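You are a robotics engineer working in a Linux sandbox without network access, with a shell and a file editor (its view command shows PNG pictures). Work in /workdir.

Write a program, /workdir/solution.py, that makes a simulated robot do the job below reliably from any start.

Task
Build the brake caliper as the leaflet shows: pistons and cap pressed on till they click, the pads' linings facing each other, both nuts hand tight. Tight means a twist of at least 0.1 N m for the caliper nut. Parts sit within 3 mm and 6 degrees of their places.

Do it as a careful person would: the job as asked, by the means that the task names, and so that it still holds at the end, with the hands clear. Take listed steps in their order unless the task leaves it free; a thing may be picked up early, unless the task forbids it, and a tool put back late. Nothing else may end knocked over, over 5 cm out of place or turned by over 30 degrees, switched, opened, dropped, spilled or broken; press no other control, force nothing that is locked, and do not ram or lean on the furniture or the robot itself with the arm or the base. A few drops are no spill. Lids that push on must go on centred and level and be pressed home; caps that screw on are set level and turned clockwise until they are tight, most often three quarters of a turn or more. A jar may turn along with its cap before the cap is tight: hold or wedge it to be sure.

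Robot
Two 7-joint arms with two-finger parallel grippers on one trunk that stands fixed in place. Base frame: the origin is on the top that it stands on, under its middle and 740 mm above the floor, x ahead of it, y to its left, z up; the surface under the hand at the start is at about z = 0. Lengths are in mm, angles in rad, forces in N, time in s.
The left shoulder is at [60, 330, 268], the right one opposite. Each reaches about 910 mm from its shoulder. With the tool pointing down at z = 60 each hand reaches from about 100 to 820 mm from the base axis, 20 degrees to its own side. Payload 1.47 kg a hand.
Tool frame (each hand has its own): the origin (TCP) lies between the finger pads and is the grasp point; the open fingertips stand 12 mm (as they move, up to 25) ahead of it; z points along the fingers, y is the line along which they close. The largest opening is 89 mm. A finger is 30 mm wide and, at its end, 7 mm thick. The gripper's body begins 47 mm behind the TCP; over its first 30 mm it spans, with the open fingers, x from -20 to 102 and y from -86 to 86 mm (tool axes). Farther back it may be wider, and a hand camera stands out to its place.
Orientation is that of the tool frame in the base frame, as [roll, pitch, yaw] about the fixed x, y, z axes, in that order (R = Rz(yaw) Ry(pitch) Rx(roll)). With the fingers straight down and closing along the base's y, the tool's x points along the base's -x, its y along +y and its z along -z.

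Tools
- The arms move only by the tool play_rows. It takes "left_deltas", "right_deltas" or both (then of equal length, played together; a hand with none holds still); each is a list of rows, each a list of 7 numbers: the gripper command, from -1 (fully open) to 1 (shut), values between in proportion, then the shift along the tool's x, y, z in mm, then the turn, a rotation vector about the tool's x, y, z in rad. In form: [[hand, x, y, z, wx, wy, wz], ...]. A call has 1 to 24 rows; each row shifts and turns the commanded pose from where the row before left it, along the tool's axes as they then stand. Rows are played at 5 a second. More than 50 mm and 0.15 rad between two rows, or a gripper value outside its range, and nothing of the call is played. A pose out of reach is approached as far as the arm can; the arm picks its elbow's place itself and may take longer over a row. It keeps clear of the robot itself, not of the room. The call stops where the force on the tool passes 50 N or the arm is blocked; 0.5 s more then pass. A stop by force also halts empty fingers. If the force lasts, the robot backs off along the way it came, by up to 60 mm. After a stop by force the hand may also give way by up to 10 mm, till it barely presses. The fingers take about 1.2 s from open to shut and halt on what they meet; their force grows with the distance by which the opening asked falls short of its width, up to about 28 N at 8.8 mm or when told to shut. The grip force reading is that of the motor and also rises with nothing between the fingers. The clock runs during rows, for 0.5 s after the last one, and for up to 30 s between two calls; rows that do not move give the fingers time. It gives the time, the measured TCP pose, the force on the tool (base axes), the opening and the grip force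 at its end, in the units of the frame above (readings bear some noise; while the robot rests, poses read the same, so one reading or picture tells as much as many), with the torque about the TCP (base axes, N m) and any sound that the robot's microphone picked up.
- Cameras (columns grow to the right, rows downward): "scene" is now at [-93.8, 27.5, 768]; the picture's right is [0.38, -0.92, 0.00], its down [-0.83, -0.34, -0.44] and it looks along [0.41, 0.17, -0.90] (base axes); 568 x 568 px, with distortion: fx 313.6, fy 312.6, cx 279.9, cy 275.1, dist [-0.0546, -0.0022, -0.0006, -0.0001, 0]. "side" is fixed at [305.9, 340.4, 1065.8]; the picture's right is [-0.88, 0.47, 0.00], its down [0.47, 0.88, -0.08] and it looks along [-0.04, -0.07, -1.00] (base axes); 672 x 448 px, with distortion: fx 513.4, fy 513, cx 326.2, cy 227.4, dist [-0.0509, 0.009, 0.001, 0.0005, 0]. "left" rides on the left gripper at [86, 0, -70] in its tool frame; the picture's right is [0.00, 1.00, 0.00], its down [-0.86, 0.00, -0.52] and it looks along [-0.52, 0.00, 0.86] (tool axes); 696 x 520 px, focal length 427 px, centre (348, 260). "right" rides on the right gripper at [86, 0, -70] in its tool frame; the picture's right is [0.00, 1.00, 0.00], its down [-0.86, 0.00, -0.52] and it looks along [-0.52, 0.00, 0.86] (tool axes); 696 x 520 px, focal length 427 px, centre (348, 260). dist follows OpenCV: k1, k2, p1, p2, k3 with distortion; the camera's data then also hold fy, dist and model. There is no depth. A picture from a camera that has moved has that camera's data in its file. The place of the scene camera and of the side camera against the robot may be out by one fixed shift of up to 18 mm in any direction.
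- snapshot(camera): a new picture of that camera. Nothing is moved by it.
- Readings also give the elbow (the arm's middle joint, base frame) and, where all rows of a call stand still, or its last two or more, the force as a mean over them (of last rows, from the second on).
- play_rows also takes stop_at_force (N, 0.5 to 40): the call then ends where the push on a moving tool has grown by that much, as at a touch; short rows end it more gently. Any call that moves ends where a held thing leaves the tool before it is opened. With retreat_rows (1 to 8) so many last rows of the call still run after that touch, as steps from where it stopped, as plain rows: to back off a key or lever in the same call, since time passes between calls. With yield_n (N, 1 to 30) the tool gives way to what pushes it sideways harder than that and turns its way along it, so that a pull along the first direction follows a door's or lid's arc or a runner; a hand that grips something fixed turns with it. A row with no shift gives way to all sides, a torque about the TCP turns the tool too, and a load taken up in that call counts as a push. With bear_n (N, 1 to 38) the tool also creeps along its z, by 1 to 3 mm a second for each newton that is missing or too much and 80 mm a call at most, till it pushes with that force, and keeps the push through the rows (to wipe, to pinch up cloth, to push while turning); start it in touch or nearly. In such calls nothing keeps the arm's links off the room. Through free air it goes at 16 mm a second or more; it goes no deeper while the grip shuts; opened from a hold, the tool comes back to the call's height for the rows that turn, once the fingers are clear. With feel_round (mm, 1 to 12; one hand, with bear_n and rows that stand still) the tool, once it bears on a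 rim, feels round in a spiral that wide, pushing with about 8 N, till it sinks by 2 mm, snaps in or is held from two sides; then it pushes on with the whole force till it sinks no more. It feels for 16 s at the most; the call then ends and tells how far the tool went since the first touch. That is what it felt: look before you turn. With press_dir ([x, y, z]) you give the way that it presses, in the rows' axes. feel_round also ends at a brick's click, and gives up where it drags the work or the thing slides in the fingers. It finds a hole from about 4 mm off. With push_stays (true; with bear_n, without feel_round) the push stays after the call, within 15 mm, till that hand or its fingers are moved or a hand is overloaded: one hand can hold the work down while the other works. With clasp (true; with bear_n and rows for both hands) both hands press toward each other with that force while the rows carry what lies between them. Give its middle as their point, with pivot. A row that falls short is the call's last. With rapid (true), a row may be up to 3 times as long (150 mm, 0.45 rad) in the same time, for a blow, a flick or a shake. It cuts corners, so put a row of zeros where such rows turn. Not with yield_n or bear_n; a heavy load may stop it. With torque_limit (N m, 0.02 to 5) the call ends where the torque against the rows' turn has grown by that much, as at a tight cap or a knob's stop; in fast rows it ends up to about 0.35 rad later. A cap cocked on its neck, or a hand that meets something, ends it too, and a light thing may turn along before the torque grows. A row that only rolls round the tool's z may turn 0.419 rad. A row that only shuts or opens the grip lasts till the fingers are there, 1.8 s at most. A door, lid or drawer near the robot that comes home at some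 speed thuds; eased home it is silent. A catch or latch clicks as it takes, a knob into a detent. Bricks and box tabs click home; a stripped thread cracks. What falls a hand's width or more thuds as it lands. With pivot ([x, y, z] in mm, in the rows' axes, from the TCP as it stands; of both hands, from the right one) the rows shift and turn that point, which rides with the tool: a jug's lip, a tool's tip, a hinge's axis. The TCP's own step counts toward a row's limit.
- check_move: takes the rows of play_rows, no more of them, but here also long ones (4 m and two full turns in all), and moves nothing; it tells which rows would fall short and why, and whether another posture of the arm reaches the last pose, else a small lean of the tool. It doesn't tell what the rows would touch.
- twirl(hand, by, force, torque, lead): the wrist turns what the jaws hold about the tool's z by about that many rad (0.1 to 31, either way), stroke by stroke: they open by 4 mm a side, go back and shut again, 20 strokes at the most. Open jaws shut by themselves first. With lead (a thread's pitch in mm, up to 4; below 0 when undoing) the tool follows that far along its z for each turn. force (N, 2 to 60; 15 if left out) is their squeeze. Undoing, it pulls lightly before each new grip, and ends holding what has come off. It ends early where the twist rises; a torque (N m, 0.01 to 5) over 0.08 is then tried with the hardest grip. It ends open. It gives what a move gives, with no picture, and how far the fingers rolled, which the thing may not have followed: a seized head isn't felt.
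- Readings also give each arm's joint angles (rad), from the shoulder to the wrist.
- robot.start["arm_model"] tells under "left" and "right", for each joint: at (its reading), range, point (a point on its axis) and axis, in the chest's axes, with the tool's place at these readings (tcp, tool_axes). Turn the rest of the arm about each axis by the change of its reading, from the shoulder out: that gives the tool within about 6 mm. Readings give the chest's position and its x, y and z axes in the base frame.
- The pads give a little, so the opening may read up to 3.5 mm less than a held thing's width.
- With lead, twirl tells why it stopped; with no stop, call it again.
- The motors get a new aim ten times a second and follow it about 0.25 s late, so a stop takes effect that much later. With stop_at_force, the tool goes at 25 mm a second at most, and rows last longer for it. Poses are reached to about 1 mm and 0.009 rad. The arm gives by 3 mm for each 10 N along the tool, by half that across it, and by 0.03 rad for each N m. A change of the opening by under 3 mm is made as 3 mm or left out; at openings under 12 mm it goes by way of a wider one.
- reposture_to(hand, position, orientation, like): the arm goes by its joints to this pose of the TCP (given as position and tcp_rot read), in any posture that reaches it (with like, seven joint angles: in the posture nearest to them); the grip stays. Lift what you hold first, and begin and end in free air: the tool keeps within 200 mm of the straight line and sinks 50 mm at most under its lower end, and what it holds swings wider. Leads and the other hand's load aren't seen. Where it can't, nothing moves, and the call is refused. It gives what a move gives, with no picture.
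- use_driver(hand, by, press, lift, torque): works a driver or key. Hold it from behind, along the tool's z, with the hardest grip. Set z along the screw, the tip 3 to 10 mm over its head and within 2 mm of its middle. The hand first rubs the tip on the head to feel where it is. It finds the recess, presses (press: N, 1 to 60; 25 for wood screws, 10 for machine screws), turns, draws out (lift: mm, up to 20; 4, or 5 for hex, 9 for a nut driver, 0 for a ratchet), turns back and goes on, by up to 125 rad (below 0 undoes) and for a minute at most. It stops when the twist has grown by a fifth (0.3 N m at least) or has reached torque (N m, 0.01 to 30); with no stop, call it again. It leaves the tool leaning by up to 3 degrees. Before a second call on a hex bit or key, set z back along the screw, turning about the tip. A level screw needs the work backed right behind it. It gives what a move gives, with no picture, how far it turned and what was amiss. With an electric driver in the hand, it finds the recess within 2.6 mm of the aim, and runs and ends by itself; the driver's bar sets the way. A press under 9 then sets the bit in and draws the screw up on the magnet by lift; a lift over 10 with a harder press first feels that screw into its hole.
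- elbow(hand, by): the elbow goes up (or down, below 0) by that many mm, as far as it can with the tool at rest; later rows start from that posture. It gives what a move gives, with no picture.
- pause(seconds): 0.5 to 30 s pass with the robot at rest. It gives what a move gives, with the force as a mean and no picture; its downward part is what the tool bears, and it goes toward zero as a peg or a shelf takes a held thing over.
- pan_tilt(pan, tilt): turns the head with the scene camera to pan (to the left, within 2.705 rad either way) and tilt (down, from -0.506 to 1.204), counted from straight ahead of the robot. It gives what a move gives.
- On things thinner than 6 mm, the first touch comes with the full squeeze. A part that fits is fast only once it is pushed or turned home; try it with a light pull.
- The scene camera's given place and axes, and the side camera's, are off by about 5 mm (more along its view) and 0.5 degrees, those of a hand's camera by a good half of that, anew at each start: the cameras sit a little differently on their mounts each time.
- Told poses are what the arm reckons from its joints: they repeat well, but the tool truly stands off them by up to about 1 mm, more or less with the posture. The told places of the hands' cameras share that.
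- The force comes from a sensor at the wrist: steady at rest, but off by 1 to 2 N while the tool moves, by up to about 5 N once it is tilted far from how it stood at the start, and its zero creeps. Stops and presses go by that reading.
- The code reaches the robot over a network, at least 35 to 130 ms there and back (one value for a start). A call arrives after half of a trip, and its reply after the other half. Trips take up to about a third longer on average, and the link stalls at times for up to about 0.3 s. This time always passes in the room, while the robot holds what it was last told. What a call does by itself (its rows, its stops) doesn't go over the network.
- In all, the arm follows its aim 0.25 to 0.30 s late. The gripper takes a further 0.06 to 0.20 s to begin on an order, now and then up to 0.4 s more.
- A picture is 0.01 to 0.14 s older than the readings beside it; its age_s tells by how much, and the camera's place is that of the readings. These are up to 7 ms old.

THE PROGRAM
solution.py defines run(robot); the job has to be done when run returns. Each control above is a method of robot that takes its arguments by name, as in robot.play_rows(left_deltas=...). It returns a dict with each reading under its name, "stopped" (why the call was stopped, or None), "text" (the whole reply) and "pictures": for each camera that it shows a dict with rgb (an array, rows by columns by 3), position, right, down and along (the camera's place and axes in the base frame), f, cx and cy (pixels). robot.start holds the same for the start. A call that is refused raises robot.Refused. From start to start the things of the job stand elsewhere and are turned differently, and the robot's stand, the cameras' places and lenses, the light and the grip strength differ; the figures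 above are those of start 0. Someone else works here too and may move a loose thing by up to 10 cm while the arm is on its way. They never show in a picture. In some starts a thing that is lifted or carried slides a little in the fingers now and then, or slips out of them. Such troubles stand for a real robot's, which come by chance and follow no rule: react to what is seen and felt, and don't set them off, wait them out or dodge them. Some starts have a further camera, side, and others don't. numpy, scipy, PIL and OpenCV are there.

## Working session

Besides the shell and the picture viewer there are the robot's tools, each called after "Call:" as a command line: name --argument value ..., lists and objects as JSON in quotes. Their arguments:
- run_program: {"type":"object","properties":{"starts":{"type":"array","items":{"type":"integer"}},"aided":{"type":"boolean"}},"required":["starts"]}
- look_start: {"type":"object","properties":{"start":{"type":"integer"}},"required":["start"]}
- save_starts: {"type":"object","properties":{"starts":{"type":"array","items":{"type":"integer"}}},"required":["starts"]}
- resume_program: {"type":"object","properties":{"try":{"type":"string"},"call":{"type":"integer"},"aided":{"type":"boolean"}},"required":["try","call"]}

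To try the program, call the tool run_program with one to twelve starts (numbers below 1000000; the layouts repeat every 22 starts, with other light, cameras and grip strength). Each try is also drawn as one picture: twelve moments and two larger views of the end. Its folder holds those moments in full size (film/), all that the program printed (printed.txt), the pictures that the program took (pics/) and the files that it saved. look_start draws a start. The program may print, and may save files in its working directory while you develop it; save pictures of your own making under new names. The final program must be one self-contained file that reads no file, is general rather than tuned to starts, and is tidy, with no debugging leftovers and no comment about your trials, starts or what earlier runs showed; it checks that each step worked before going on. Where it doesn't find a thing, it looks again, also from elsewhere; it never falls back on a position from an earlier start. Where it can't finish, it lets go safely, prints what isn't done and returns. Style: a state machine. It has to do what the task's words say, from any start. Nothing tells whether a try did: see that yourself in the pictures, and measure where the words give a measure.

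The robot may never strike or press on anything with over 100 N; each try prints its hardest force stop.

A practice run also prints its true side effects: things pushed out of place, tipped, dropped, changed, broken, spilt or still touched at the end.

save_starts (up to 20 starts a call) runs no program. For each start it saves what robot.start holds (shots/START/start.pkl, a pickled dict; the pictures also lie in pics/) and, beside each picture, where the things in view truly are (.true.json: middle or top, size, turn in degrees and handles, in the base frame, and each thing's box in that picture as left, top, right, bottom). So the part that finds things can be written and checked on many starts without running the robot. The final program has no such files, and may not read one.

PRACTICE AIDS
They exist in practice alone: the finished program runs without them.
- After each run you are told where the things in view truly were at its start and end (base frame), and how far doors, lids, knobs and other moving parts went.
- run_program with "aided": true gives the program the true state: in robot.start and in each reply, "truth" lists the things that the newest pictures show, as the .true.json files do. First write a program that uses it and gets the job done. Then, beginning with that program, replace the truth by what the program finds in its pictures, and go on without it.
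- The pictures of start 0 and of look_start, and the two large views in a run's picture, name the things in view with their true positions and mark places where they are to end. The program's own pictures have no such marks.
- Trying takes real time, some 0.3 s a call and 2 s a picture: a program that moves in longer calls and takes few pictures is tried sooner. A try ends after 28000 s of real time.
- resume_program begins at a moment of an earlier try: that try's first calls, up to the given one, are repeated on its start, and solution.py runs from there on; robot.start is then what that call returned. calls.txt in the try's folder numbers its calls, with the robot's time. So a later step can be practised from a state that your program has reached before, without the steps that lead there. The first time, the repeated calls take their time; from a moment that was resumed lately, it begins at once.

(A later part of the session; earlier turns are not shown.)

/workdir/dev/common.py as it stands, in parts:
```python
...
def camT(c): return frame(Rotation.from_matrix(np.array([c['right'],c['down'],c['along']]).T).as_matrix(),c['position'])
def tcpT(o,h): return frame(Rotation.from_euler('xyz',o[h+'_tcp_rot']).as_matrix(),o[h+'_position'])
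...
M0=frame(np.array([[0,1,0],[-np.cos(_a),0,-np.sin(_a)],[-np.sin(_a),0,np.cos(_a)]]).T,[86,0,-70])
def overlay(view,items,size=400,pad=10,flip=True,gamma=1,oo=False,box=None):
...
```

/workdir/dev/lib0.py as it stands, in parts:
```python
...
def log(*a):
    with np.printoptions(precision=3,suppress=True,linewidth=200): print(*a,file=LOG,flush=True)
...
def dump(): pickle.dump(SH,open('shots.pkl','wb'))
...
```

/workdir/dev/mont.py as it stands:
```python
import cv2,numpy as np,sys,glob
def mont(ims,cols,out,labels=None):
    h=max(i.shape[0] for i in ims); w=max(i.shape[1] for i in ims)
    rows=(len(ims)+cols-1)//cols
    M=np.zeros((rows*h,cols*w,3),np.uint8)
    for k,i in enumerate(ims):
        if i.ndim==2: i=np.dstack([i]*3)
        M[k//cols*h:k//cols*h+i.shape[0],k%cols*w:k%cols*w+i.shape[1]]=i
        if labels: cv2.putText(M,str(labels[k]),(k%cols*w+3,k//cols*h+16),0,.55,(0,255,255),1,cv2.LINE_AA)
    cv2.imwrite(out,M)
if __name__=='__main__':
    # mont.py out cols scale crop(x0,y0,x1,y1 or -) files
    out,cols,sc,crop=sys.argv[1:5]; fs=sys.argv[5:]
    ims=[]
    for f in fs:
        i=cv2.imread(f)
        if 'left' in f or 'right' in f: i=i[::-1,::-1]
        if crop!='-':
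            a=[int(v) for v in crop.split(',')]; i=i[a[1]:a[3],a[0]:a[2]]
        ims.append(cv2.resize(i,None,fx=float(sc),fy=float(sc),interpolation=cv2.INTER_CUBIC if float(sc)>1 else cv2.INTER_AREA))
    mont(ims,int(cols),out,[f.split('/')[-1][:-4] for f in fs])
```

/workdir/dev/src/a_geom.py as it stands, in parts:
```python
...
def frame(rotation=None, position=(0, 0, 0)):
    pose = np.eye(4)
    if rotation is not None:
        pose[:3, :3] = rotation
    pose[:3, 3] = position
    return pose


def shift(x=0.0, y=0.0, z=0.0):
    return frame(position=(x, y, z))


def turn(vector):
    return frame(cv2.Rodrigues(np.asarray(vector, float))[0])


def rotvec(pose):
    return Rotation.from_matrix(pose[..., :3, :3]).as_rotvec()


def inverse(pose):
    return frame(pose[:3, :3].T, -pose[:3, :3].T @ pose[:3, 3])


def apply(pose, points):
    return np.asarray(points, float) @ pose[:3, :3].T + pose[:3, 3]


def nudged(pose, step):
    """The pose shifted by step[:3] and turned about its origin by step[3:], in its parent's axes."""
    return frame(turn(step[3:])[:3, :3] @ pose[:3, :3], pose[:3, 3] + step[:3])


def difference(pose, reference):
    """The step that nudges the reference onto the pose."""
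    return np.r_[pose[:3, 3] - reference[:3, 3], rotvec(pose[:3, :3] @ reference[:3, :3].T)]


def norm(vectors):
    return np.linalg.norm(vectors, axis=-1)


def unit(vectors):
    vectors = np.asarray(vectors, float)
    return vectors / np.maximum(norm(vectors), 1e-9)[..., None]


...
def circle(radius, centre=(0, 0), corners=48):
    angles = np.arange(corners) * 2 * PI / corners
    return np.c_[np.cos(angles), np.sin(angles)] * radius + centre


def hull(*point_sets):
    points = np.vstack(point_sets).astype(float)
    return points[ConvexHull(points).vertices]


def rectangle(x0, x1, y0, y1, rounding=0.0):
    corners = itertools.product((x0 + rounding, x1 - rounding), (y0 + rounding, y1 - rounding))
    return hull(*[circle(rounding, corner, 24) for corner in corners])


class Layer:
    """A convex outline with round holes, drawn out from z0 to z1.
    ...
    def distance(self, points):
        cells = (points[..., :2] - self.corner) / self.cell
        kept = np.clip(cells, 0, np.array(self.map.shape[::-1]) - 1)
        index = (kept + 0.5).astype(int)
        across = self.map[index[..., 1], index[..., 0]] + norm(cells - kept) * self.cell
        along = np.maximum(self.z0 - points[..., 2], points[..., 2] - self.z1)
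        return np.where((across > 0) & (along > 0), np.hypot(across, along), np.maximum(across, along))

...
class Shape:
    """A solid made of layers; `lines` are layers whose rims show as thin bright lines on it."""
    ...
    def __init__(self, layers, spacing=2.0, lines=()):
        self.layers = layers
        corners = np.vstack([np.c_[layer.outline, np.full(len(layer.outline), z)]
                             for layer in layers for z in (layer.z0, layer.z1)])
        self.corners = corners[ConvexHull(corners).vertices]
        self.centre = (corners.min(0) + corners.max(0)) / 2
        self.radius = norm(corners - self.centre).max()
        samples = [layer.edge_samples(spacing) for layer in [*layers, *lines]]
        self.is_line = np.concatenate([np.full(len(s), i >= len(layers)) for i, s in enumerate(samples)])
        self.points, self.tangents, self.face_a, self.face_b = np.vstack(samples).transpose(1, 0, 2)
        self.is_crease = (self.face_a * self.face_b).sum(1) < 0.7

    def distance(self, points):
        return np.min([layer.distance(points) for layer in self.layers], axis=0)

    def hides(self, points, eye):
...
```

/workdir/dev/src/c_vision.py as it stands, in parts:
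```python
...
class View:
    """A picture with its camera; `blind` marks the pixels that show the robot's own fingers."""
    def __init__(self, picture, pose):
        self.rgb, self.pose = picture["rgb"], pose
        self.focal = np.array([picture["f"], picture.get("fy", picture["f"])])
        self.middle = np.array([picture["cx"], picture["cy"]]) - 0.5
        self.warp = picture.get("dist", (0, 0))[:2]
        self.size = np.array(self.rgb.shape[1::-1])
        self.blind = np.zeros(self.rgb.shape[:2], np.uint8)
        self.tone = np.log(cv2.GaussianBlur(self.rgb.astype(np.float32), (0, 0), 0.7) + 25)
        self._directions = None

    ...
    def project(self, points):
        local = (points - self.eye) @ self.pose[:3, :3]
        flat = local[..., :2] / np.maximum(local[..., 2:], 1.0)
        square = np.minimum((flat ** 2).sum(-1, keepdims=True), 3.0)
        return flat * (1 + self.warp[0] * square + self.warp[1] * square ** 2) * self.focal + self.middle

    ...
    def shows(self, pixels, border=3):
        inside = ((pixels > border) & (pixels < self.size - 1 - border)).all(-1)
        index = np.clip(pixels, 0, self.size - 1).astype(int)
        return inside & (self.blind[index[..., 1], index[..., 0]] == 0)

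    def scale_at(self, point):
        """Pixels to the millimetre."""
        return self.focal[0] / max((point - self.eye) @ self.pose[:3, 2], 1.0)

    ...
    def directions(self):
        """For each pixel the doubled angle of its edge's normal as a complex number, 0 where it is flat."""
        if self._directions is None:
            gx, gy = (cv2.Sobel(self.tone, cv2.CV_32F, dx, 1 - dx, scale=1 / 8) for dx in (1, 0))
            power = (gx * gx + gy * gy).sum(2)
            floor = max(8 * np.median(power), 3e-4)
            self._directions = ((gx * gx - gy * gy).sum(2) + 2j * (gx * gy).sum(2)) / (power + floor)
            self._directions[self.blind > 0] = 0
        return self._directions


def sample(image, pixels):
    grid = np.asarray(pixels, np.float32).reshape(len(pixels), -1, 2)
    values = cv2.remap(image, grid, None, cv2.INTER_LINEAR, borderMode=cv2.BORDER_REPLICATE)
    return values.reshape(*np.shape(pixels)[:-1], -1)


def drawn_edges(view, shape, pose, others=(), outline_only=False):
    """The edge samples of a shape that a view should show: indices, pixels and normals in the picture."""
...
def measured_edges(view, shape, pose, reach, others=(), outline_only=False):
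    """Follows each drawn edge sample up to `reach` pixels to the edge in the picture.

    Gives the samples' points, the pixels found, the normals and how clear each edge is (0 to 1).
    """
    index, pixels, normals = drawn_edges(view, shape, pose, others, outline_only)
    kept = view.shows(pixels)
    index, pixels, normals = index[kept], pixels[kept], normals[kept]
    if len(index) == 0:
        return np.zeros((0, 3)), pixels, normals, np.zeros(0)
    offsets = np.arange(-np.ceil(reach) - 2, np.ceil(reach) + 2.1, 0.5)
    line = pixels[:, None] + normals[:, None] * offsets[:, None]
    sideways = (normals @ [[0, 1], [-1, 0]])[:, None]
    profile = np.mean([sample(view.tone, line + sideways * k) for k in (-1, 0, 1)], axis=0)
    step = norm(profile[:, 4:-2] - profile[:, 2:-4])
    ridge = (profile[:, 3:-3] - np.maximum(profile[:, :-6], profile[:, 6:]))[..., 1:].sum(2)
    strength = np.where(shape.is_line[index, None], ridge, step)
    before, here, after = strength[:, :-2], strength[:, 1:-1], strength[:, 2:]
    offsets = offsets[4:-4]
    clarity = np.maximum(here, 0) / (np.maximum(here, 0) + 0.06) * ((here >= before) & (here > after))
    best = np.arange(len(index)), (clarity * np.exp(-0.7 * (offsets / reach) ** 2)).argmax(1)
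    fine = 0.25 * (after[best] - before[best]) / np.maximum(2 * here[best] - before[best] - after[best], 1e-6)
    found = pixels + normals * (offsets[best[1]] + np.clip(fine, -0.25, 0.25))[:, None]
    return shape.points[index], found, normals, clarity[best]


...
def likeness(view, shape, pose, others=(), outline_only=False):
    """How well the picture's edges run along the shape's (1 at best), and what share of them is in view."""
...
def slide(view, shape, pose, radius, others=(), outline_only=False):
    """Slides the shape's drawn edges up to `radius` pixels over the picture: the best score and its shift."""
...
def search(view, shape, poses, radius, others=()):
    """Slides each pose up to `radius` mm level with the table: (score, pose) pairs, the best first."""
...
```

View /workdir/v/a.png

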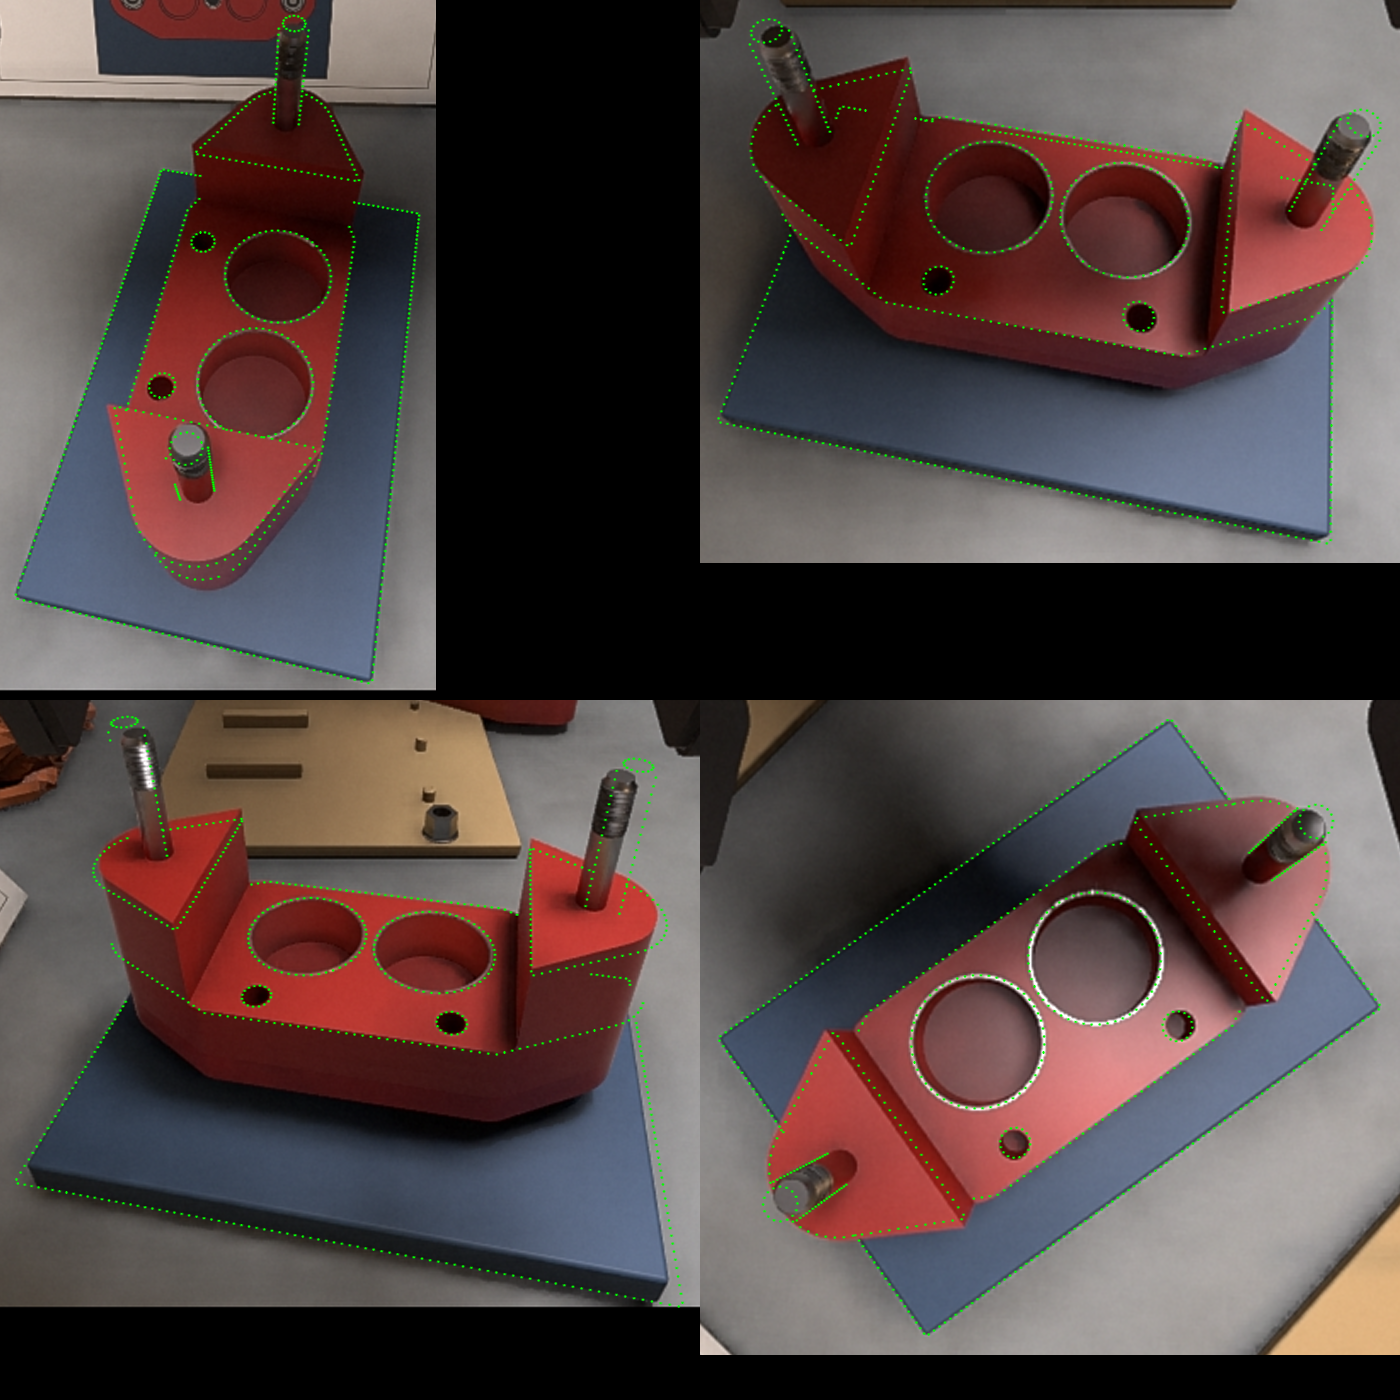

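```bash
cd /workdir; cat > dev/joint.py <<'E'
from common import *
from scipy.spatial import cKDTree
def dgeom(make,g,free):
    B=make(g); key=lambda s:np.c_[s.points,3*s.face_a,3*s.face_b]
    D=np.zeros((len(B.points),3,len(g)))
    for k in free:
        h=g.copy();h[k]+=.1; C=make(h); j=cKDTree(key(C)).query(key(B))[1] if len(C.points)!=len(B.points) or norm(C.points-B.points).max()>1 else np.arange(len(B.points))
        d=C.points[j]-B.points; t=unit(B.tangents+C.tangents[j]); d-=t*(d*t).sum(1)[:,None]; D[:,:,k]=np.clip(d/.1,-2,2)
    return B,D
def joint(make,g,obs,mounts,poses,reaches=(8,6,5,4,3,2,2,1.5,1.5,1.5),free=None,mslack=[4,4,4,.01,.01,.01],pslack=[5,5,.5,.002,.002,.1],jit=[.15,.15,.15,.001,.001,.001],oo=False,gs=1.):
    """obs: list of (view, tool pose, mount key, pose key)"""
    free=range(len(g)) if free is None else free
    mk=list(mounts); pk=list(poses); J=[np.zeros(6) for o in obs]; ng=len(g); g=g.copy(); g0=g.copy()
    m0=dict(mounts);p0=dict(poses)
    N=ng+6*(len(mk)+len(pk)+len(obs)); sl=lambda i:slice(ng+6*i,ng+6*i+6)
    for reach in reaches:
        B,D=dgeom(make,g,free); H=np.zeros((N,N)); b=np.zeros(N); H[:ng,:ng]=np.eye(ng)/gs**2; b[:ng]=(g0-g)/gs**2*.1; allm=[]
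        def prior(i,s,d): H[sl(i),sl(i)]+=np.diag(1/np.square(s)); b[sl(i)]-=d/np.square(s)
        for i,k in enumerate(mk): prior(i,mslack,difference(mounts[k],m0[k]))
        for i,k in enumerate(pk): prior(len(mk)+i,pslack,difference(poses[k],p0[k]))
        for i,(v,T,m,p) in enumerate(obs):
            io=len(mk)+len(pk)+i; prior(io,jit,J[i]); Tj=nudged(T,J[i]); v.pose=Tj@mounts[m]; P=poses[p]
            pts,found,n,c=measured_edges(v,B,P,reach,outline_only=oo); idx,px,_=drawn_edges(v,B,P,outline_only=oo); idx=idx[v.shows(px)]
            w=apply(P,pts); px=v.project(w); miss=((found-px)*n).sum(1)
            s=np.stack([((v.project(w+.1*a)-px)*n).sum(1)*10 for a in (X,Y,Z)],1)
            A=np.zeros((len(w),N)); A[:,:ng]=np.einsum('ni,nik->nk',s@P[:3,:3],D[idx])
            A[:,sl(len(mk)+pk.index(p))]=np.c_[s,np.cross(w-P[:3,3],s)]
            A[:,sl(io)]=-np.c_[s,np.cross(w-Tj[:3,3],s)]
            A[:,sl(mk.index(m))]=-np.c_[s@Tj[:3,:3],np.cross(w-v.eye,s)@Tj[:3,:3]]
            wt=c**2/(1+(miss/(.4*reach))**2)**(2 if reach<3 else 1); H+=(A.T*wt)@A; b+=(A.T*wt)@miss; allm+=list(abs(miss[c>.4]))
        x=np.linalg.solve(H,b); g=g+x[:ng]
        for i,k in enumerate(mk): mounts[k]=nudged(mounts[k],x[sl(i)])
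        for i,k in enumerate(pk): poses[k]=nudged(poses[k],x[sl(len(mk)+i)])
        for i in range(len(obs)): J[i]=J[i]+x[sl(len(mk)+len(pk)+i)]
    for i,(v,T,m,p) in enumerate(obs): v.pose=nudged(T,J[i])@mounts[m]
    u=np.array([1,1,1,1e3,1e3,1e3])
    print('g',g,'miss',np.median(allm).round(3),'jit',np.std(J,0)*u)
    return g,make(g),np.array(J)*u
U=np.array([1,1,1,1e3,1e3,1e3])
E
cat > dev/geo_body.py <<'E'
from joint import *
import json
def body(g):
    ex,er,cx,cy,tx,zd,zt,bx,by,br,px,py,pr,sr,zs,zb,sx,ch,ty,z0=g
    out=hull(circle(er,(ex,0)),circle(er,(-ex,0)),rectangle(-cx,cx,-cy,cy))
    deck=hull(rectangle(-cx,cx,-cy,cy),rectangle(-tx,tx,-ty,ty))
    L=[Layer(rectangle(-85,85,-55,55),0,zb,edges='t'),Layer(out,z0,zd-5,edges='b'),Layer(deck,zd-5,zd,[circle(pr,(s*px,py)) for s in(1,-1)],edges='t')]
    for s in (1,-1):
        L+=[Layer(hull(circle(er,(s*ex,0)),[[s*tx,ty],[s*tx,-ty]]),zd-5,zt,edges='t'),Layer(circle(sr,(s*sx,0)),zt,zs-1,edges='s'),Layer(circle(ch,(s*sx,0)),zs-1,zs,edges='t')]
    return Shape(L,1.5,[Layer(circle(br,(s*bx,by)),zd,zd,edges='t') for s in (1,-1)])
g=np.array([58,15,36,28,40,54,78,18,-6,16.7,25,20,3.75,4,116,10.,57,3,26,20])
if __name__=='__main__':
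  S=pickle.load(open('runs/006_start14/shots.pkl','rb'))
  for src in ('cam','tcp'):
    obs=[]
    for s in S:
        if s['tag']=='body':
            obs.append((View(s['pic'],camT(s['pic'])),tcpT(s['o'],s['cam']) if src=='tcp' else camT(s['pic'])@inverse(M0),s['cam'],s['cam']))
    p=shift(314,103)@turn(Z*np.radians(-12))
    mounts={'left':M0,'right':M0}; poses={'left':p,'right':p}
    # coarse mount
    B=body(g)
    from scipy.optimize import least_squares
    for h in mounts:
        ob=[(T,inverse(v.pose)@fit([v],B,search(v,B,[p],10)[0][1],[5,5,3,.005,.005,.05])) for v,T,m,_ in obs if m==h]
        x=least_squares(lambda x:np.concatenate([difference(T@nudged(M0,np.r_[x,0,0,0])@c,p)[:3] for T,c in ob]),np.zeros(3)).x
        mounts[h]=nudged(M0,np.r_[x,0,0,0])
    g2,B,J=joint(body,g,obs,mounts,poses)
    for h in mounts: print(src,h,difference(mounts[h],M0)*U,difference(poses[h],p)*U)
  print(J)
  pickle.dump(mounts,open('dev/m14.pkl','wb'))
  mont([overlay(obs[i][0],[(B,poses[obs[i][3]])],600) for i in (3,9)],2,'v/a.png')
E
python3 dev/geo_body.py
```

```text
g [ 57.84  15.48  39.94  28.14  42.59  55.8   83.64  18.49  -6.08  16.96  26.04  20.51   3.58   3.76 119.83  12.96  57.13   2.95  26.7   27.39] miss 0.195 jit [0.06 0.07 0.09 0.47 0.39 0.3 ]
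cam left [ 2.85 -1.3  -4.97 -1.9  -1.28 -3.3 ] [ 0.5  -0.64  0.49 -1.45 -0.45  0.17]
cam right [-0.8   1.29 -5.13  6.58  0.89  0.92] [ 0.17 -0.5   0.1  -0.82  1.46  0.88]
g [ 57.82  15.47  40.07  28.13  42.58  55.73  83.57  18.49  -6.07  16.96  26.03  20.51   3.58   3.76 119.77  12.86  57.11   2.95  26.7   27.35] miss 0.197 jit [0.05 0.05 0.08 0.49 0.44 0.43]
tcp left [ 1.72 -2.13 -4.17 -1.76 -1.42 -4.1 ] [ 0.44 -0.61  0.54 -1.01  0.19  0.19]
tcp right [-0.69  2.15 -4.54  6.43  1.3   1.39] [ 0.08 -0.51  0.03 -0.56  1.57 -0.23]
[[ 0.03 -0.06 -0.16 -0.59 -0.66  0.15]
 [-0.03  0.07 -0.06  0.52 -0.51 -0.34]
 [ 0.06 -0.03  0.19  0.22 -0.1   0.2 ]
 [-0.01  0.07  0.03  0.46  0.73  0.24]
 [-0.11 -0.04 -0.01 -0.46  0.65 -0.77]
 [ 0.05  0.    0.01  0.77 -0.36  0.57]
 [ 0.01 -0.01  0.   -0.94 -0.05 -0.12]
 [-0.02 -0.08  0.07 -0.5   0.22 -0.37]
 [ 0.02  0.03 -0.03  0.01 -0.24 -0.87]
 [ 0.04  0.04  0.06  0.63  0.62  0.48]
 [-0.05  0.04  0.04 -0.22 -0.02 -0.1 ]
 [-0.1   0.04 -0.12  0.22  0.09  0.48]
 [ 0.03 -0.09 -0.02  0.18  0.02  0.08]
 [ 0.08  0.03 -0.05 -0.13 -0.68  0.31]]
```

View /workdir/v/a.png

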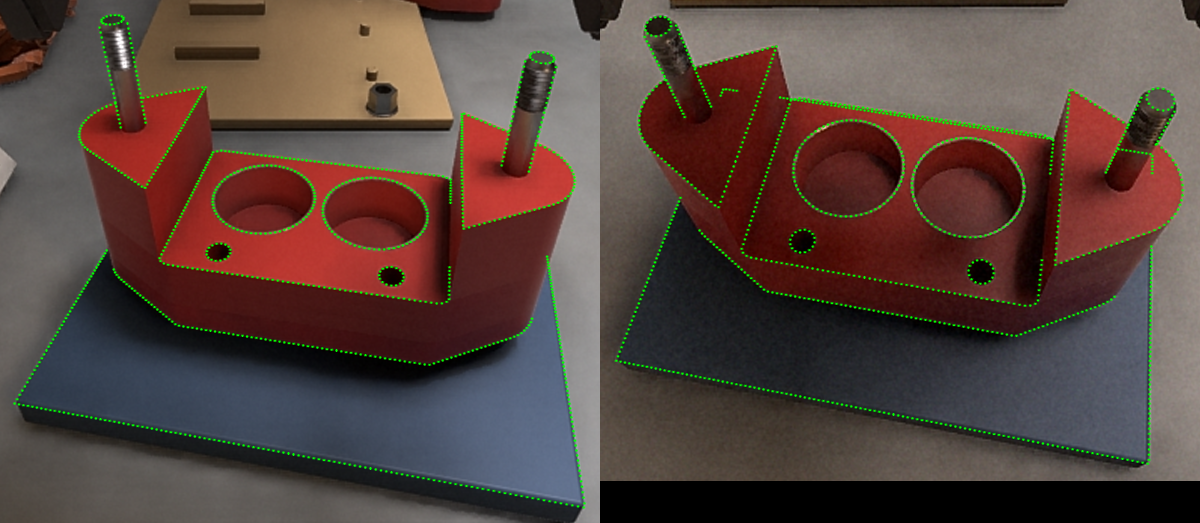

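```bash
cd /workdir; cat > dev/geo_parts.py <<'E'
from joint import *
import json
S=pickle.load(open('runs/006_start14/shots.pkl','rb')); M=pickle.load(open('dev/m14.pkl','rb'))
def ob(ids,p='p'): return [(View(S[i]['pic'],tcpT(S[i]['o'],S[i]['cam'])@M[S[i]['cam']]),tcpT(S[i]['o'],S[i]['cam']),S[i]['cam'],p) for i in ids]
def half(g):
    ex,er,cx,cy,h,hx,hr,bx,br,bz,nr,nz,tr,tz=g
    out=hull(circle(er,(ex,0)),circle(er,(-ex,0)),rectangle(-cx,cx,-cy,cy))
    return Shape([Layer(out,0,h,[circle(hr,(s*hx,0)) for s in (1,-1)],'tb')]+[Layer(circle(br,(s*bx,0)),h,bz,edges='t') for s in(1,-1)]+[Layer(circle(nr,corners=6),h,nz,edges='t'),Layer(circle(tr),nz,tz,edges='ts')],1.5)
def nut(g):
    fr,fz,hr,h,ir=g
    return Shape([Layer(circle(fr),0,fz,edges='t'),Layer(circle(hr,corners=6),fz,h,[circle(ir)],'ts')],1)
def cap(g):
    r,h,tr,th,r0=g
    return Shape([Layer(circle(r0),0,5,edges='bs'),Layer(circle(r),5,h,edges='ts'),Layer(circle(tr),h,th,edges='t')],1)
def piston(g):
    r,h,ir=g
    return Shape([Layer(circle(r),3,h,[circle(ir)],edges='ts')],1.5)
def pin(g):
    r,h,tr,th=g
    return Shape([Layer(circle(r),15,h,edges='ts'),Layer(circle(tr),h,th,edges='t')],1.5)
def sock(g):
    r,h,ir=g
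    return Shape([Layer(circle(r),0,h,[circle(ir)],edges='tbs')],1.5)
def pad(g):
    w,y0,y1,ro,t0,t1,ex,ey,er,hr=g
    return Shape([Layer(rectangle(-w,w,y0,y1,ro),t0,t1,edges='tb')]+[Layer(hull(circle(er,(s*ex,ey)),circle(er,(s*ex,y1-3))),t0-.0,t1,[circle(hr,(s*ex,ey))],'t') for s in(1,-1)],1.5)
ims=[]; tight=[.01]*3+[1e-5]*3
def go(make,g,obs,p,ps,rots=(0,),show=(0,1),ms=tight,mm=None):
    g=np.array(g,float); B=make(g); p=search(obs[0][0],B,[p@turn(Z*a) for a in rots],5)[0][1]; poses={'p':p}; mm=mm or dict(M)
    g,B,_=joint(make,g,obs,mm,poses,reaches=(5,4,3,2,2,1.5,1.5),mslack=ms,pslack=ps); print(make.__name__,poses['p'][:3,3],np.degrees(rotvec(poses['p'])),[round(likeness(o[0],B,poses['p'])[0],2) for o in obs])
    ims.extend(overlay(obs[i][0],[(B,poses['p'])],300,gamma=.7) for i in show)
    return mm
fl=[2,2,.3,.003,.003,.1]
go(half,[57,16,40,28,22,57,4.3,18.5,13,24,5,26,2.5,36],ob([12,13,14,15,41]),shift(237,-196,9)@turn(Z*np.radians(143)),fl,show=(3,))
go(nut,[8.5,1.5,7.5,12,4.2],ob([7,8,9,10,11]),shift(274,-29,9),fl,np.arange(6)*PI/18,show=(1,))
go(cap,[6,12,5,13,6],ob([16,17,18,19]),shift(412,-197,9),fl,show=(0,))
go(piston,[16,22,12.5],ob([22,23,24,25]),shift(275,410,9),fl,show=(3,))
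go(pin,[3.3,43,2,45],ob([26,27,28,29]),shift(275,290,9),[2,2,.3,.02,.02,.1],show=(3,))
go(sock,[8,14,4],ob([26,27,28,29]),shift(275,290,9),fl,show=(3,))
def old(f):
    c=json.load(open(f'runs/004_start3/pics/{f}.json')); c['rgb']=cv2.imread(f'runs/004_start3/pics/{f}.png')[:,:,::-1]; T=camT(c)
    return (View(c,T),T@inverse(M0),'m','p')
o=[old(f+'_left') for f in('077','080','091','094','097','101')]
g=np.array([38,-26,11,3,5,9,26,19,7,3.7]); B=pad(g); p=shift(271,180,18)@turn(-Z*PI/2)
from scipy.optimize import least_squares
oo=[(T,inverse(v.pose)@fit([v],B,search(v,B,[p],10)[0][1],[5,5,3,.005,.005,.05])) for v,T,m,_ in o]
x=least_squares(lambda x:np.concatenate([difference(T@nudged(M0,np.r_[x,0,0,0])@c,p)[:3] for T,c in oo]),np.zeros(3)).x
m=nudged(M0,np.r_[x,0,0,0]); o[0][0].pose=o[0][1]@m
go(pad,g,o,p,fl,show=(2,5),ms=[3,3,3,.005,.005,.005],mm={'m':m})
mont(ims,4,'v/a.png')
v=ob([0])[0][0]; a=S[30]['pic']['rgb'][:,:,::-1]
im=[cv2.resize((255*(S[i]['pic']['rgb'][320:520,0:240,::-1]/255.)**.5).astype(np.uint8),None,fx=2.5,fy=2.5,interpolation=cv2.INTER_CUBIC) for i in (49,14)]
mont(im,2,'v/b.png')
E
python3 dev/geo_parts.py
```

```text
g [57.   16.06 39.94 28.03 21.69 57.12  4.33 19.25 13.26 24.51  5.15 26.46  2.05 35.82] miss 0.156 jit [0.05 0.04 0.04 0.15 0.37 0.26]
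half [ 236.95 -195.82    9.12] [  0.03  -0.08 142.91] [0.8, 0.77, 0.79, 0.75, 0.82]
g [ 8.22  1.63  7.56 11.83  4.25] miss 0.213 jit [0.07 0.07 0.03 0.09 0.08 0.1 ]
nut [274.2  -29.12   9.  ] [ 0.01  0.03 -2.71] [0.83, 0.89, 0.83, 0.82, 0.86]
g [ 6.15 11.31  5.04 12.68  6.07] miss 0.15 jit [0.09 0.05 0.03 0.04 0.14 0.08]
cap [ 412.39 -197.57    9.29] [-0.02 -0.02 -0.45] [0.86, 0.74, 0.9, 0.96]
g [15.44 22.28 12.41] miss 0.221 jit [0.12 0.06 0.08 0.1  0.24 0.04]
piston [275.43 410.2    9.  ] [-0.02 -0.   -0.35] [0.89, 0.87, 0.9, 0.85]
g [ 3.41 43.6   1.92 45.22] miss 0.182 jit [0.04 0.06 0.05 0.07 0.08 0.04]
pin [275.85 290.04   9.01] [ 0.05 -0.4  -0.38] [0.89, 0.89, 0.88, 0.8]
g [ 8.99 13.08  4.01] miss 0.415 jit [0.05 0.03 0.02 0.11 0.16 0.05]
sock [275.76 289.99   9.3 ] [-0.02  0.02 -0.04] [0.58, 0.65, 0.64, 0.68]
g [ 37.77 -25.33  11.5    4.26   5.89   9.96  25.81  18.8    7.84   4.23] miss 0.144 jit [0.05 0.06 0.05 0.3  0.16 0.14]
pad [270.44 179.84  18.01] [ -0.03  -0.01 -90.22] [0.72, 0.71, 0.73, 0.74, 0.75, 0.76]
```

View /workdir/v/a.png

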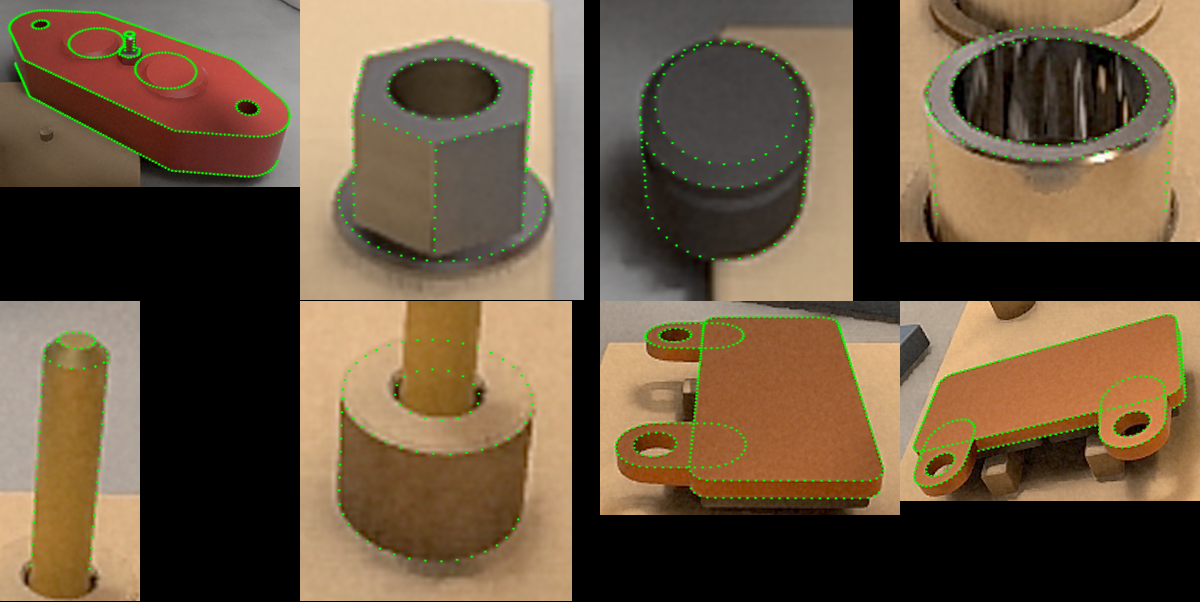

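View /workdir/v/b.png

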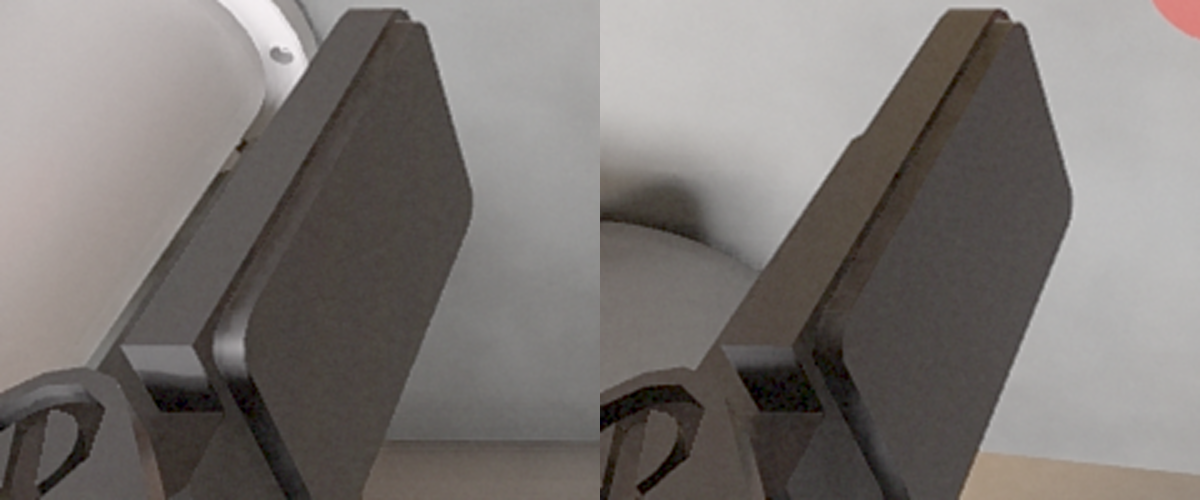

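```bash
cd /workdir; python3 - <<'E'
s=open('dev/src/a_geom.py').read()
s=s.replace('''        self.is_line = np.concatenate([np.full(len(s), i >= len(layers)) for i, s in enumerate(samples)])
        self.points, self.tangents, self.face_a, self.face_b = np.vstack(samples).transpose(1, 0, 2)
''','''        is_line = np.concatenate([np.full(len(s), i >= len(layers)) for i, s in enumerate(samples)])
        samples = np.vstack(samples)
        beside = 0.7 * (samples[:, 2] - samples[:, 3])
        bare = is_line | (np.minimum(*(self.distance(samples[:, 0] + k * beside) for k in (1, -1))) > -0.4)
        self.is_line = is_line[bare]
        self.points, self.tangents, self.face_a, self.face_b = samples[bare].transpose(1, 0, 2)
''')
open('dev/src/a_geom.py','w').write(s)
E
cat > dev/geo_fing.py <<'E'
from joint import *
S=pickle.load(open('runs/006_start14/shots.pkl','rb')); M=pickle.load(open('dev/m14.pkl','rb'))
FP=frame(np.array([Z,X,Y]).T)
def fing(g):
    y0,t0,w0,r0,y1,y2,t1,w1,r1=g
    L=[]
    for s in (1,-1):
        L+=[Layer(rectangle(-26,t0,-w0,w0,r0),*sorted((s*y0,s*y1)),edges='tb'),Layer(rectangle(-27,t1,-w1,w1,r1),*sorted((s*y1,s*y2)),edges='tbs')]
    B=Shape(L,1.)
    eye=apply(inverse(FP),M0[:3,3])
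    beyond=(B.distance(B.points[:,None]-unit(eye-B.points)[:,None]*B.RAY_STEPS[:,None])<-.3).any(1)
    k=~beyond&(B.points[:,0]>np.where(abs(B.points[:,2])>48,0,-22))
    for n in('points','tangents','face_a','face_b','is_line','is_crease'): setattr(B,n,getattr(B,n)[k])
    return B
g=np.array([44.4,11,15,3,46.4,51.4,12,16,4.])
def one(v,B):
    v.pose=M0
    sc,off=slide(v,B,FP,30,outline_only=True)
    p=shift(*(M0[:3,:2]@off/v.scale_at(np.array([0,0,5.]))))@FP
    p=fit([v],B,p,[4,4,4,.01,.01,.01],(14,10,6,4,2.5,1.5),outline_only=True)
    return FP@inverse(p)@M0,likeness(v,B,p,outline_only=True)[0]
B=fing(g); obs=[];mounts={}
for s in os.listdir('shots'):
    d=pickle.load(open(f'shots/{s}/start.pkl','rb'))
    for h in('left','right'):
        v=View(d['pictures'][h],M0); mounts[s+h],sc=one(v,B); obs.append((v,np.eye(4),s+h,'p'))
poses={'p':FP}
g,B,_=joint(fing,g,obs,mounts,poses,reaches=(4,3,2,2,1.5,1.5),free=[1,2,3,5,6,7,8],pslack=[1e-3]*3+[1e-6]*3,jit=[1e-3]*3+[1e-6]*3,oo=True,mslack=[4,4,4,.02,.02,.02])
r=[one(o[0],B) for o in obs]
A=np.array([difference(m,M0)*U for m,_ in r]); print(A.mean(0),A.std(0),np.sort([x[1] for x in r])[:8])
for h in M:
    A=np.array([difference(one(View(s['pic'],M0),B)[0],M0)*U for s in S if s['cam']==h and s['o'][h+'_finger_gap']>88])
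    print(h,np.median(A,0),A.std(0),difference(M[h],M0)*U)
v=obs[0][0]; v.pose=r[0][0]
mont([overlay(v,[(B,FP)],900,gamma=.6,oo=True)],1,'v/a.png')
E
python3 dev/geo_fing.py
```

```text
g [44.4  11.08 14.55  2.96 46.4  51.09 12.45 15.87  4.28] miss 0.103 jit [0. 0. 0. 0. 0. 0.]
[-0.32 -0.05  0.56  0.43  0.94  0.11] [1.94 1.76 2.02 3.59 2.9  3.13] [0.47 0.48 0.51 0.52 0.56 0.56 0.93 0.94]
left [ 1.42 -2.03 -3.63 -2.16 -3.68 -2.59] [0.11 0.13 0.07 0.79 0.84 0.56] [ 1.72 -2.13 -4.17 -1.76 -1.42 -4.1 ]
right [-1.11  2.16 -3.53  5.04  0.1   3.07] [0.15 0.21 0.14 1.29 1.87 1.02] [-0.69  2.15 -4.54  6.43  1.3   1.39]
```

View /workdir/v/a.png

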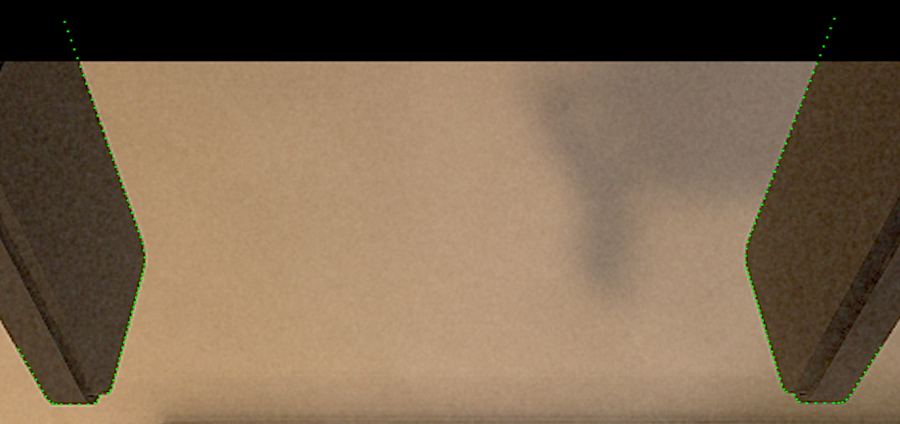

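```bash
cd /workdir; python3 - <<'E'
s=open('dev/src/c_vision.py').read()
s=s.replace("self.tone = np.log(cv2.GaussianBlur(self.rgb.astype(np.float32), (0, 0), 0.7) + 25)","self.smooth = cv2.GaussianBlur(self.rgb.astype(np.float32), (0, 0), 0.7)")
s=s.replace("gx, gy = (cv2.Sobel(self.tone, cv2","tone = np.log(self.smooth + 25)\n            gx, gy = (cv2.Sobel(tone, cv2")
s=s.replace("sample(view.tone, line + sideways * k) for k in (-1, 0, 1)], axis=0)\n","sample(view.smooth, line + sideways * k) for k in (-1, 0, 1)], axis=0)\n    profile /= profile.mean(1, keepdims=True) + 25\n")
open('dev/src/c_vision.py','w').write(s)
s=open('dev/geo_fing.py').read()
s=s.replace('''    sc,off=slide(v,B,FP,30,outline_only=True)
    p=shift(*(M0[:3,:2]@off/v.scale_at(np.array([0,0,5.]))))@FP
''','''    sc,off,d=max((slide(v,B,shift(*(M0[:3,2]*d))@FP,30,outline_only=True)+(d,) for d in range(-7,8)),key=lambda r:r[0])
    p=shift(*(M0[:3,:3]@np.r_[off/v.scale_at(np.array([0,0,5.])),d]))@FP
''').replace('(14,10,6,4,2.5,1.5)','(6,4,2.5,1.5)')
open('dev/geo_fing.py','w').write(s)
E
python3 dev/geo_body.py | head -6; python3 dev/geo_fing.py; python3 dev/geo_parts.py | grep '^g' | cut -d'm' -f1
cat > dev/carve.py <<'E'
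from common import *
def frames(m):
    a=unit(np.array(m['axis'])); p=np.array(m['point'])+[0,0,268]
    ref={0:Z,2:p[2]-p[1],4:p[4]-p[3],6:np.array(m['tool_axes'][2])}
    for i,r in ref.items(): a[i]*=np.sign(a[i]@r)
    # link frames: y = hinge axis, z = roll axis
    pair=[(1,0,1),(1,2,1),(3,2,3),(3,4,3),(5,4,5),(5,6,5)]
    return [frame(np.array([np.cross(a[h],a[r]),a[h],a[r]]).T,p[o]) for h,r,o in pair],p
G=np.stack(np.meshgrid(np.arange(-140,141,5),np.arange(-140,141,5),np.arange(-250,251,5),indexing='ij'),-1).astype(np.float32)
acc=np.zeros((6,)+G.shape[:3],np.float32); cnt=acc.copy()
for s in os.listdir('shots'):
    d=pickle.load(open(f'shots/{s}/start.pkl','rb'))
    for c in('scene','side'):
        v=View(d['pictures'][c],camT(d['pictures'][c])); b=v.smooth[:,:,2]; w=np.clip((b/np.percentile(b,97)-.45)/.25,0,1)
        for h in('left','right'):
            F,p=frames(d['arm_model'][h])
            if s=='0' and c=='side': print(h,[apply(inverse(F[i]),p[min(i+2,6)]).round() for i in range(6)])
            for i in range(6):
                px=v.project(apply(F[i],G)); ok=v.shows(px); ix=np.clip(px,0,v.size-1).astype(int)
                acc[i]+=ok*w[ix[...,1],ix[...,0]]; cnt[i]+=ok
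A=acc/np.maximum(cnt,1); ims=[]
for ax in (1,0):
  for i in range(6):
    m=A[i].max(ax); m=np.clip((m/m.max()-.6)/.35,0,1); im=cv2.cvtColor(cv2.resize((m.T[::-1]*255).astype(np.uint8),None,fx=4,fy=4),cv2.COLOR_GRAY2BGR)
    for k in range(-100,101,50): im[:,114+k*4//5]=(0,0,255) if k==0 else (0,150,0)
    for k in range(-250,251,50): im[202+k*4//5]=(0,0,255) if k==0 else (0,150,0)
    ims.append(im)
mont(ims,6,'v/a.png',[f'{a} L{i+1}' for a in('xz','yz') for i in range(6)])
E
python3 dev/carve.py
```

```text
g [ 57.87  15.44  40.15  28.07  42.54  55.8   83.76  18.48  -6.07  16.94  26.03  20.5    3.72   3.82 119.87  12.98  57.07   2.96  26.73  27.57] miss 0.152 jit [0.06 0.06 0.09 0.43 0.36 0.24]
cam left [ 2.7  -1.28 -4.92 -2.1  -0.72 -2.72] [ 0.51 -0.63  0.48 -1.3  -0.63 -0.61]
cam right [-0.94  1.23 -5.02  6.2   1.27  1.09] [ 0.19 -0.5   0.09 -0.83  1.15  0.52]
g [ 57.85  15.43  40.17  28.06  42.52  55.73  83.69  18.47  -6.07  16.94  26.02  20.49   3.72   3.82 119.8   12.87  57.04   2.96  26.72  27.47] miss 0.155 jit [0.05 0.06 0.08 0.47 0.42 0.41]
tcp left [ 1.54 -2.11 -4.11 -1.84 -0.8  -3.79] [ 0.44 -0.6   0.53 -0.83  0.09 -0.3 ]
tcp right [-0.85  2.1  -4.41  6.06  1.74  1.59] [ 0.11 -0.51  0.02 -0.6   1.21 -0.61]
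g [44.4  10.97 14.6   2.94 46.4  51.17 12.27 16.    4.22] miss 0.069 jit [0. 0. 0. 0. 0. 0.]
[-0.67 -0.02  0.81  0.15  0.57  0.18] [1.78 1.73 2.63 2.94 2.44 2.51] [0.92 0.94 0.94 0.94 0.94 0.94 0.95 0.95]
left [ 1.41 -2.08 -3.87 -2.36 -2.51 -2.93] [0.06 0.07 0.05 0.39 0.59 0.33] [ 1.54 -2.11 -4.11 -1.84 -0.8  -3.79]
right [-1.03  2.12 -3.83  5.22  0.24  2.64] [0.08 0.11 0.07 0.69 0.97 0.59] [-0.85  2.1  -4.41  6.06  1.74  1.59]
g [56.95 16.05 39.93 28.01 21.85 57.04  4.49 19.21 13.25 24.52  4.9  27.07  1.96 35.9 ] 
g [ 8.45  0.23  7.55 11.94  4.29] 
g [ 6.18 11.42  5.02 12.83  6.12] 
g [15.46 22.31 12.45] 
g [ 3.45 43.71  1.96 45.28] 
g [ 8.98 13.2   4.06] 
g [ 37.79 -25.69  11.17   4.2    5.84   9.89  25.84  18.51   7.84   4.27] 
left [array([-77.,   0., 283.]), array([ 52.,   2., 293.]), array([338.,  -0., -96.]), array([-78.,  -0., 342.]), array([77., -0., 96.]), array([-76.,  -0.,  97.])]
right [array([ 12.,  -0., 293.]), array([ 52.,   4., 293.]), array([350.,  -0.,  32.]), array([-77.,  -0., 343.]), array([83.,  0., 92.]), array([-76.,   0.,  97.])]
```

View /workdir/v/a.png

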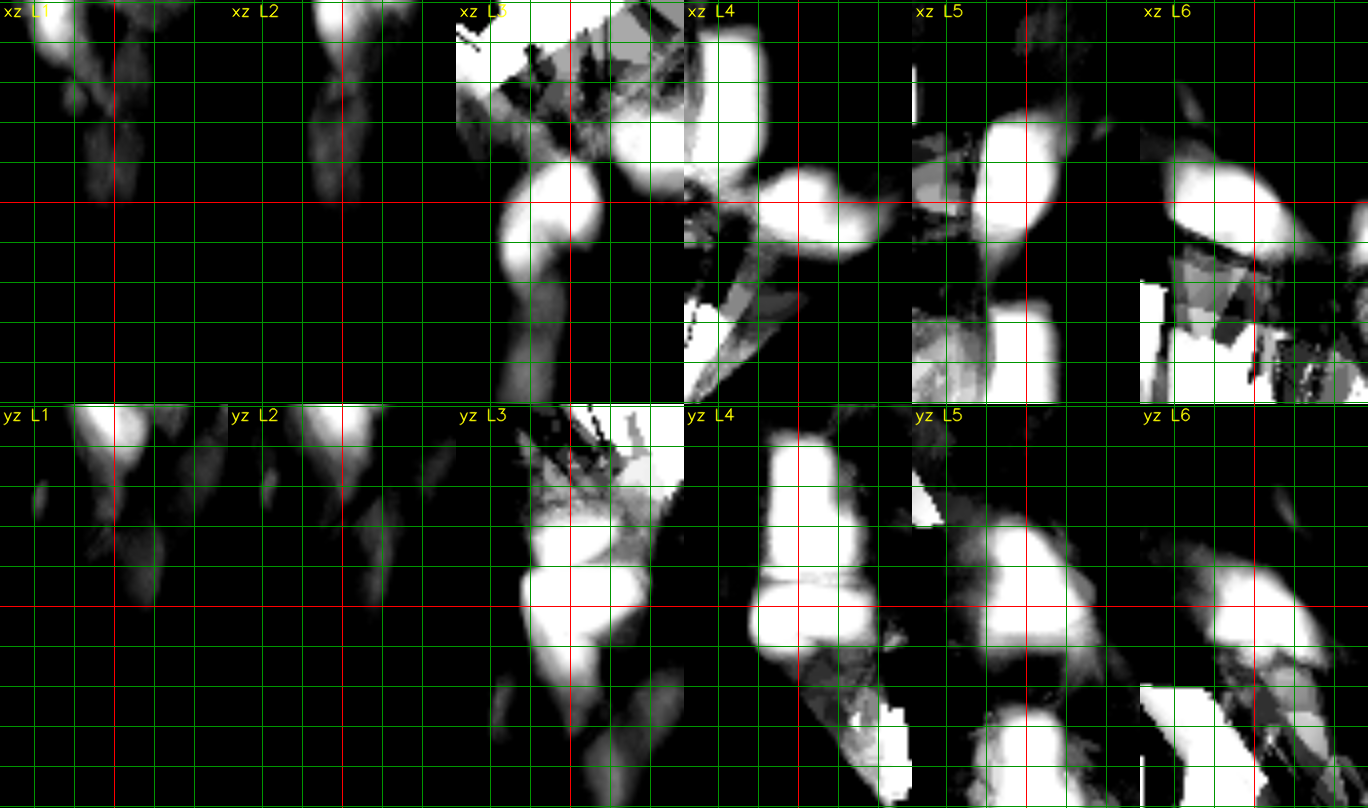

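```bash
cd /workdir; cat > dev/armover.py <<'E'
from common import *
exec(open(D+'/carve.py').read().split('G=np')[0].split('\n',1)[1])
LK=[[(0,0,-268,50),(0,0,0,50)],[(0,70,0,48),(0,70,95,40),(0,0,175,48)],[(-52.5,0,-100,46),(-45,0,-45,46),(0,-15,0,47)],[(0,55,0,44),(-60,50,40,38),(-77.5,0,100,44),(-77.5,0,200,44)],[(0,0,-150,42),(0,55,-90,27),(0,55,0,36)],[(0,5,0,38),(-76,0,0,44),(-76,0,97,40)]]
ims=[]
for s,c in ((3,'side'),(3,'scene'),(7,'side'),(13,'side')):
    d=pickle.load(open(f'shots/{s}/start.pkl','rb')); v=View(d['pictures'][c],camT(d['pictures'][c])); im=np.ascontiguousarray(v.rgb[:,:,::-1])
    for h in('left','right'):
        F,p=frames(d['arm_model'][h])
        for i,l in enumerate(LK):
            l=np.array(l,float); m=np.zeros(im.shape[:2],np.uint8)
            for a,b in zip(l,l[1:]):
                for t in np.linspace(0,1,12):
                    q=a+(b-a)*t; w=apply(F[i],q[:3]); sp=w+unit(np.random.randn(300,3))*q[3]
                    cv2.fillConvexPoly(m,cv2.convexHull(v.project(sp).astype(np.int32)),1)
            cv2.drawContours(im,cv2.findContours(m,0,1)[0],-1,[(0,255,0),(255,0,0),(0,0,255)][i%3],1)
    ims.append(im[:448])
mont(ims,2,'v/a.png')
E
python3 dev/armover.py
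```

```text
(no output)
```

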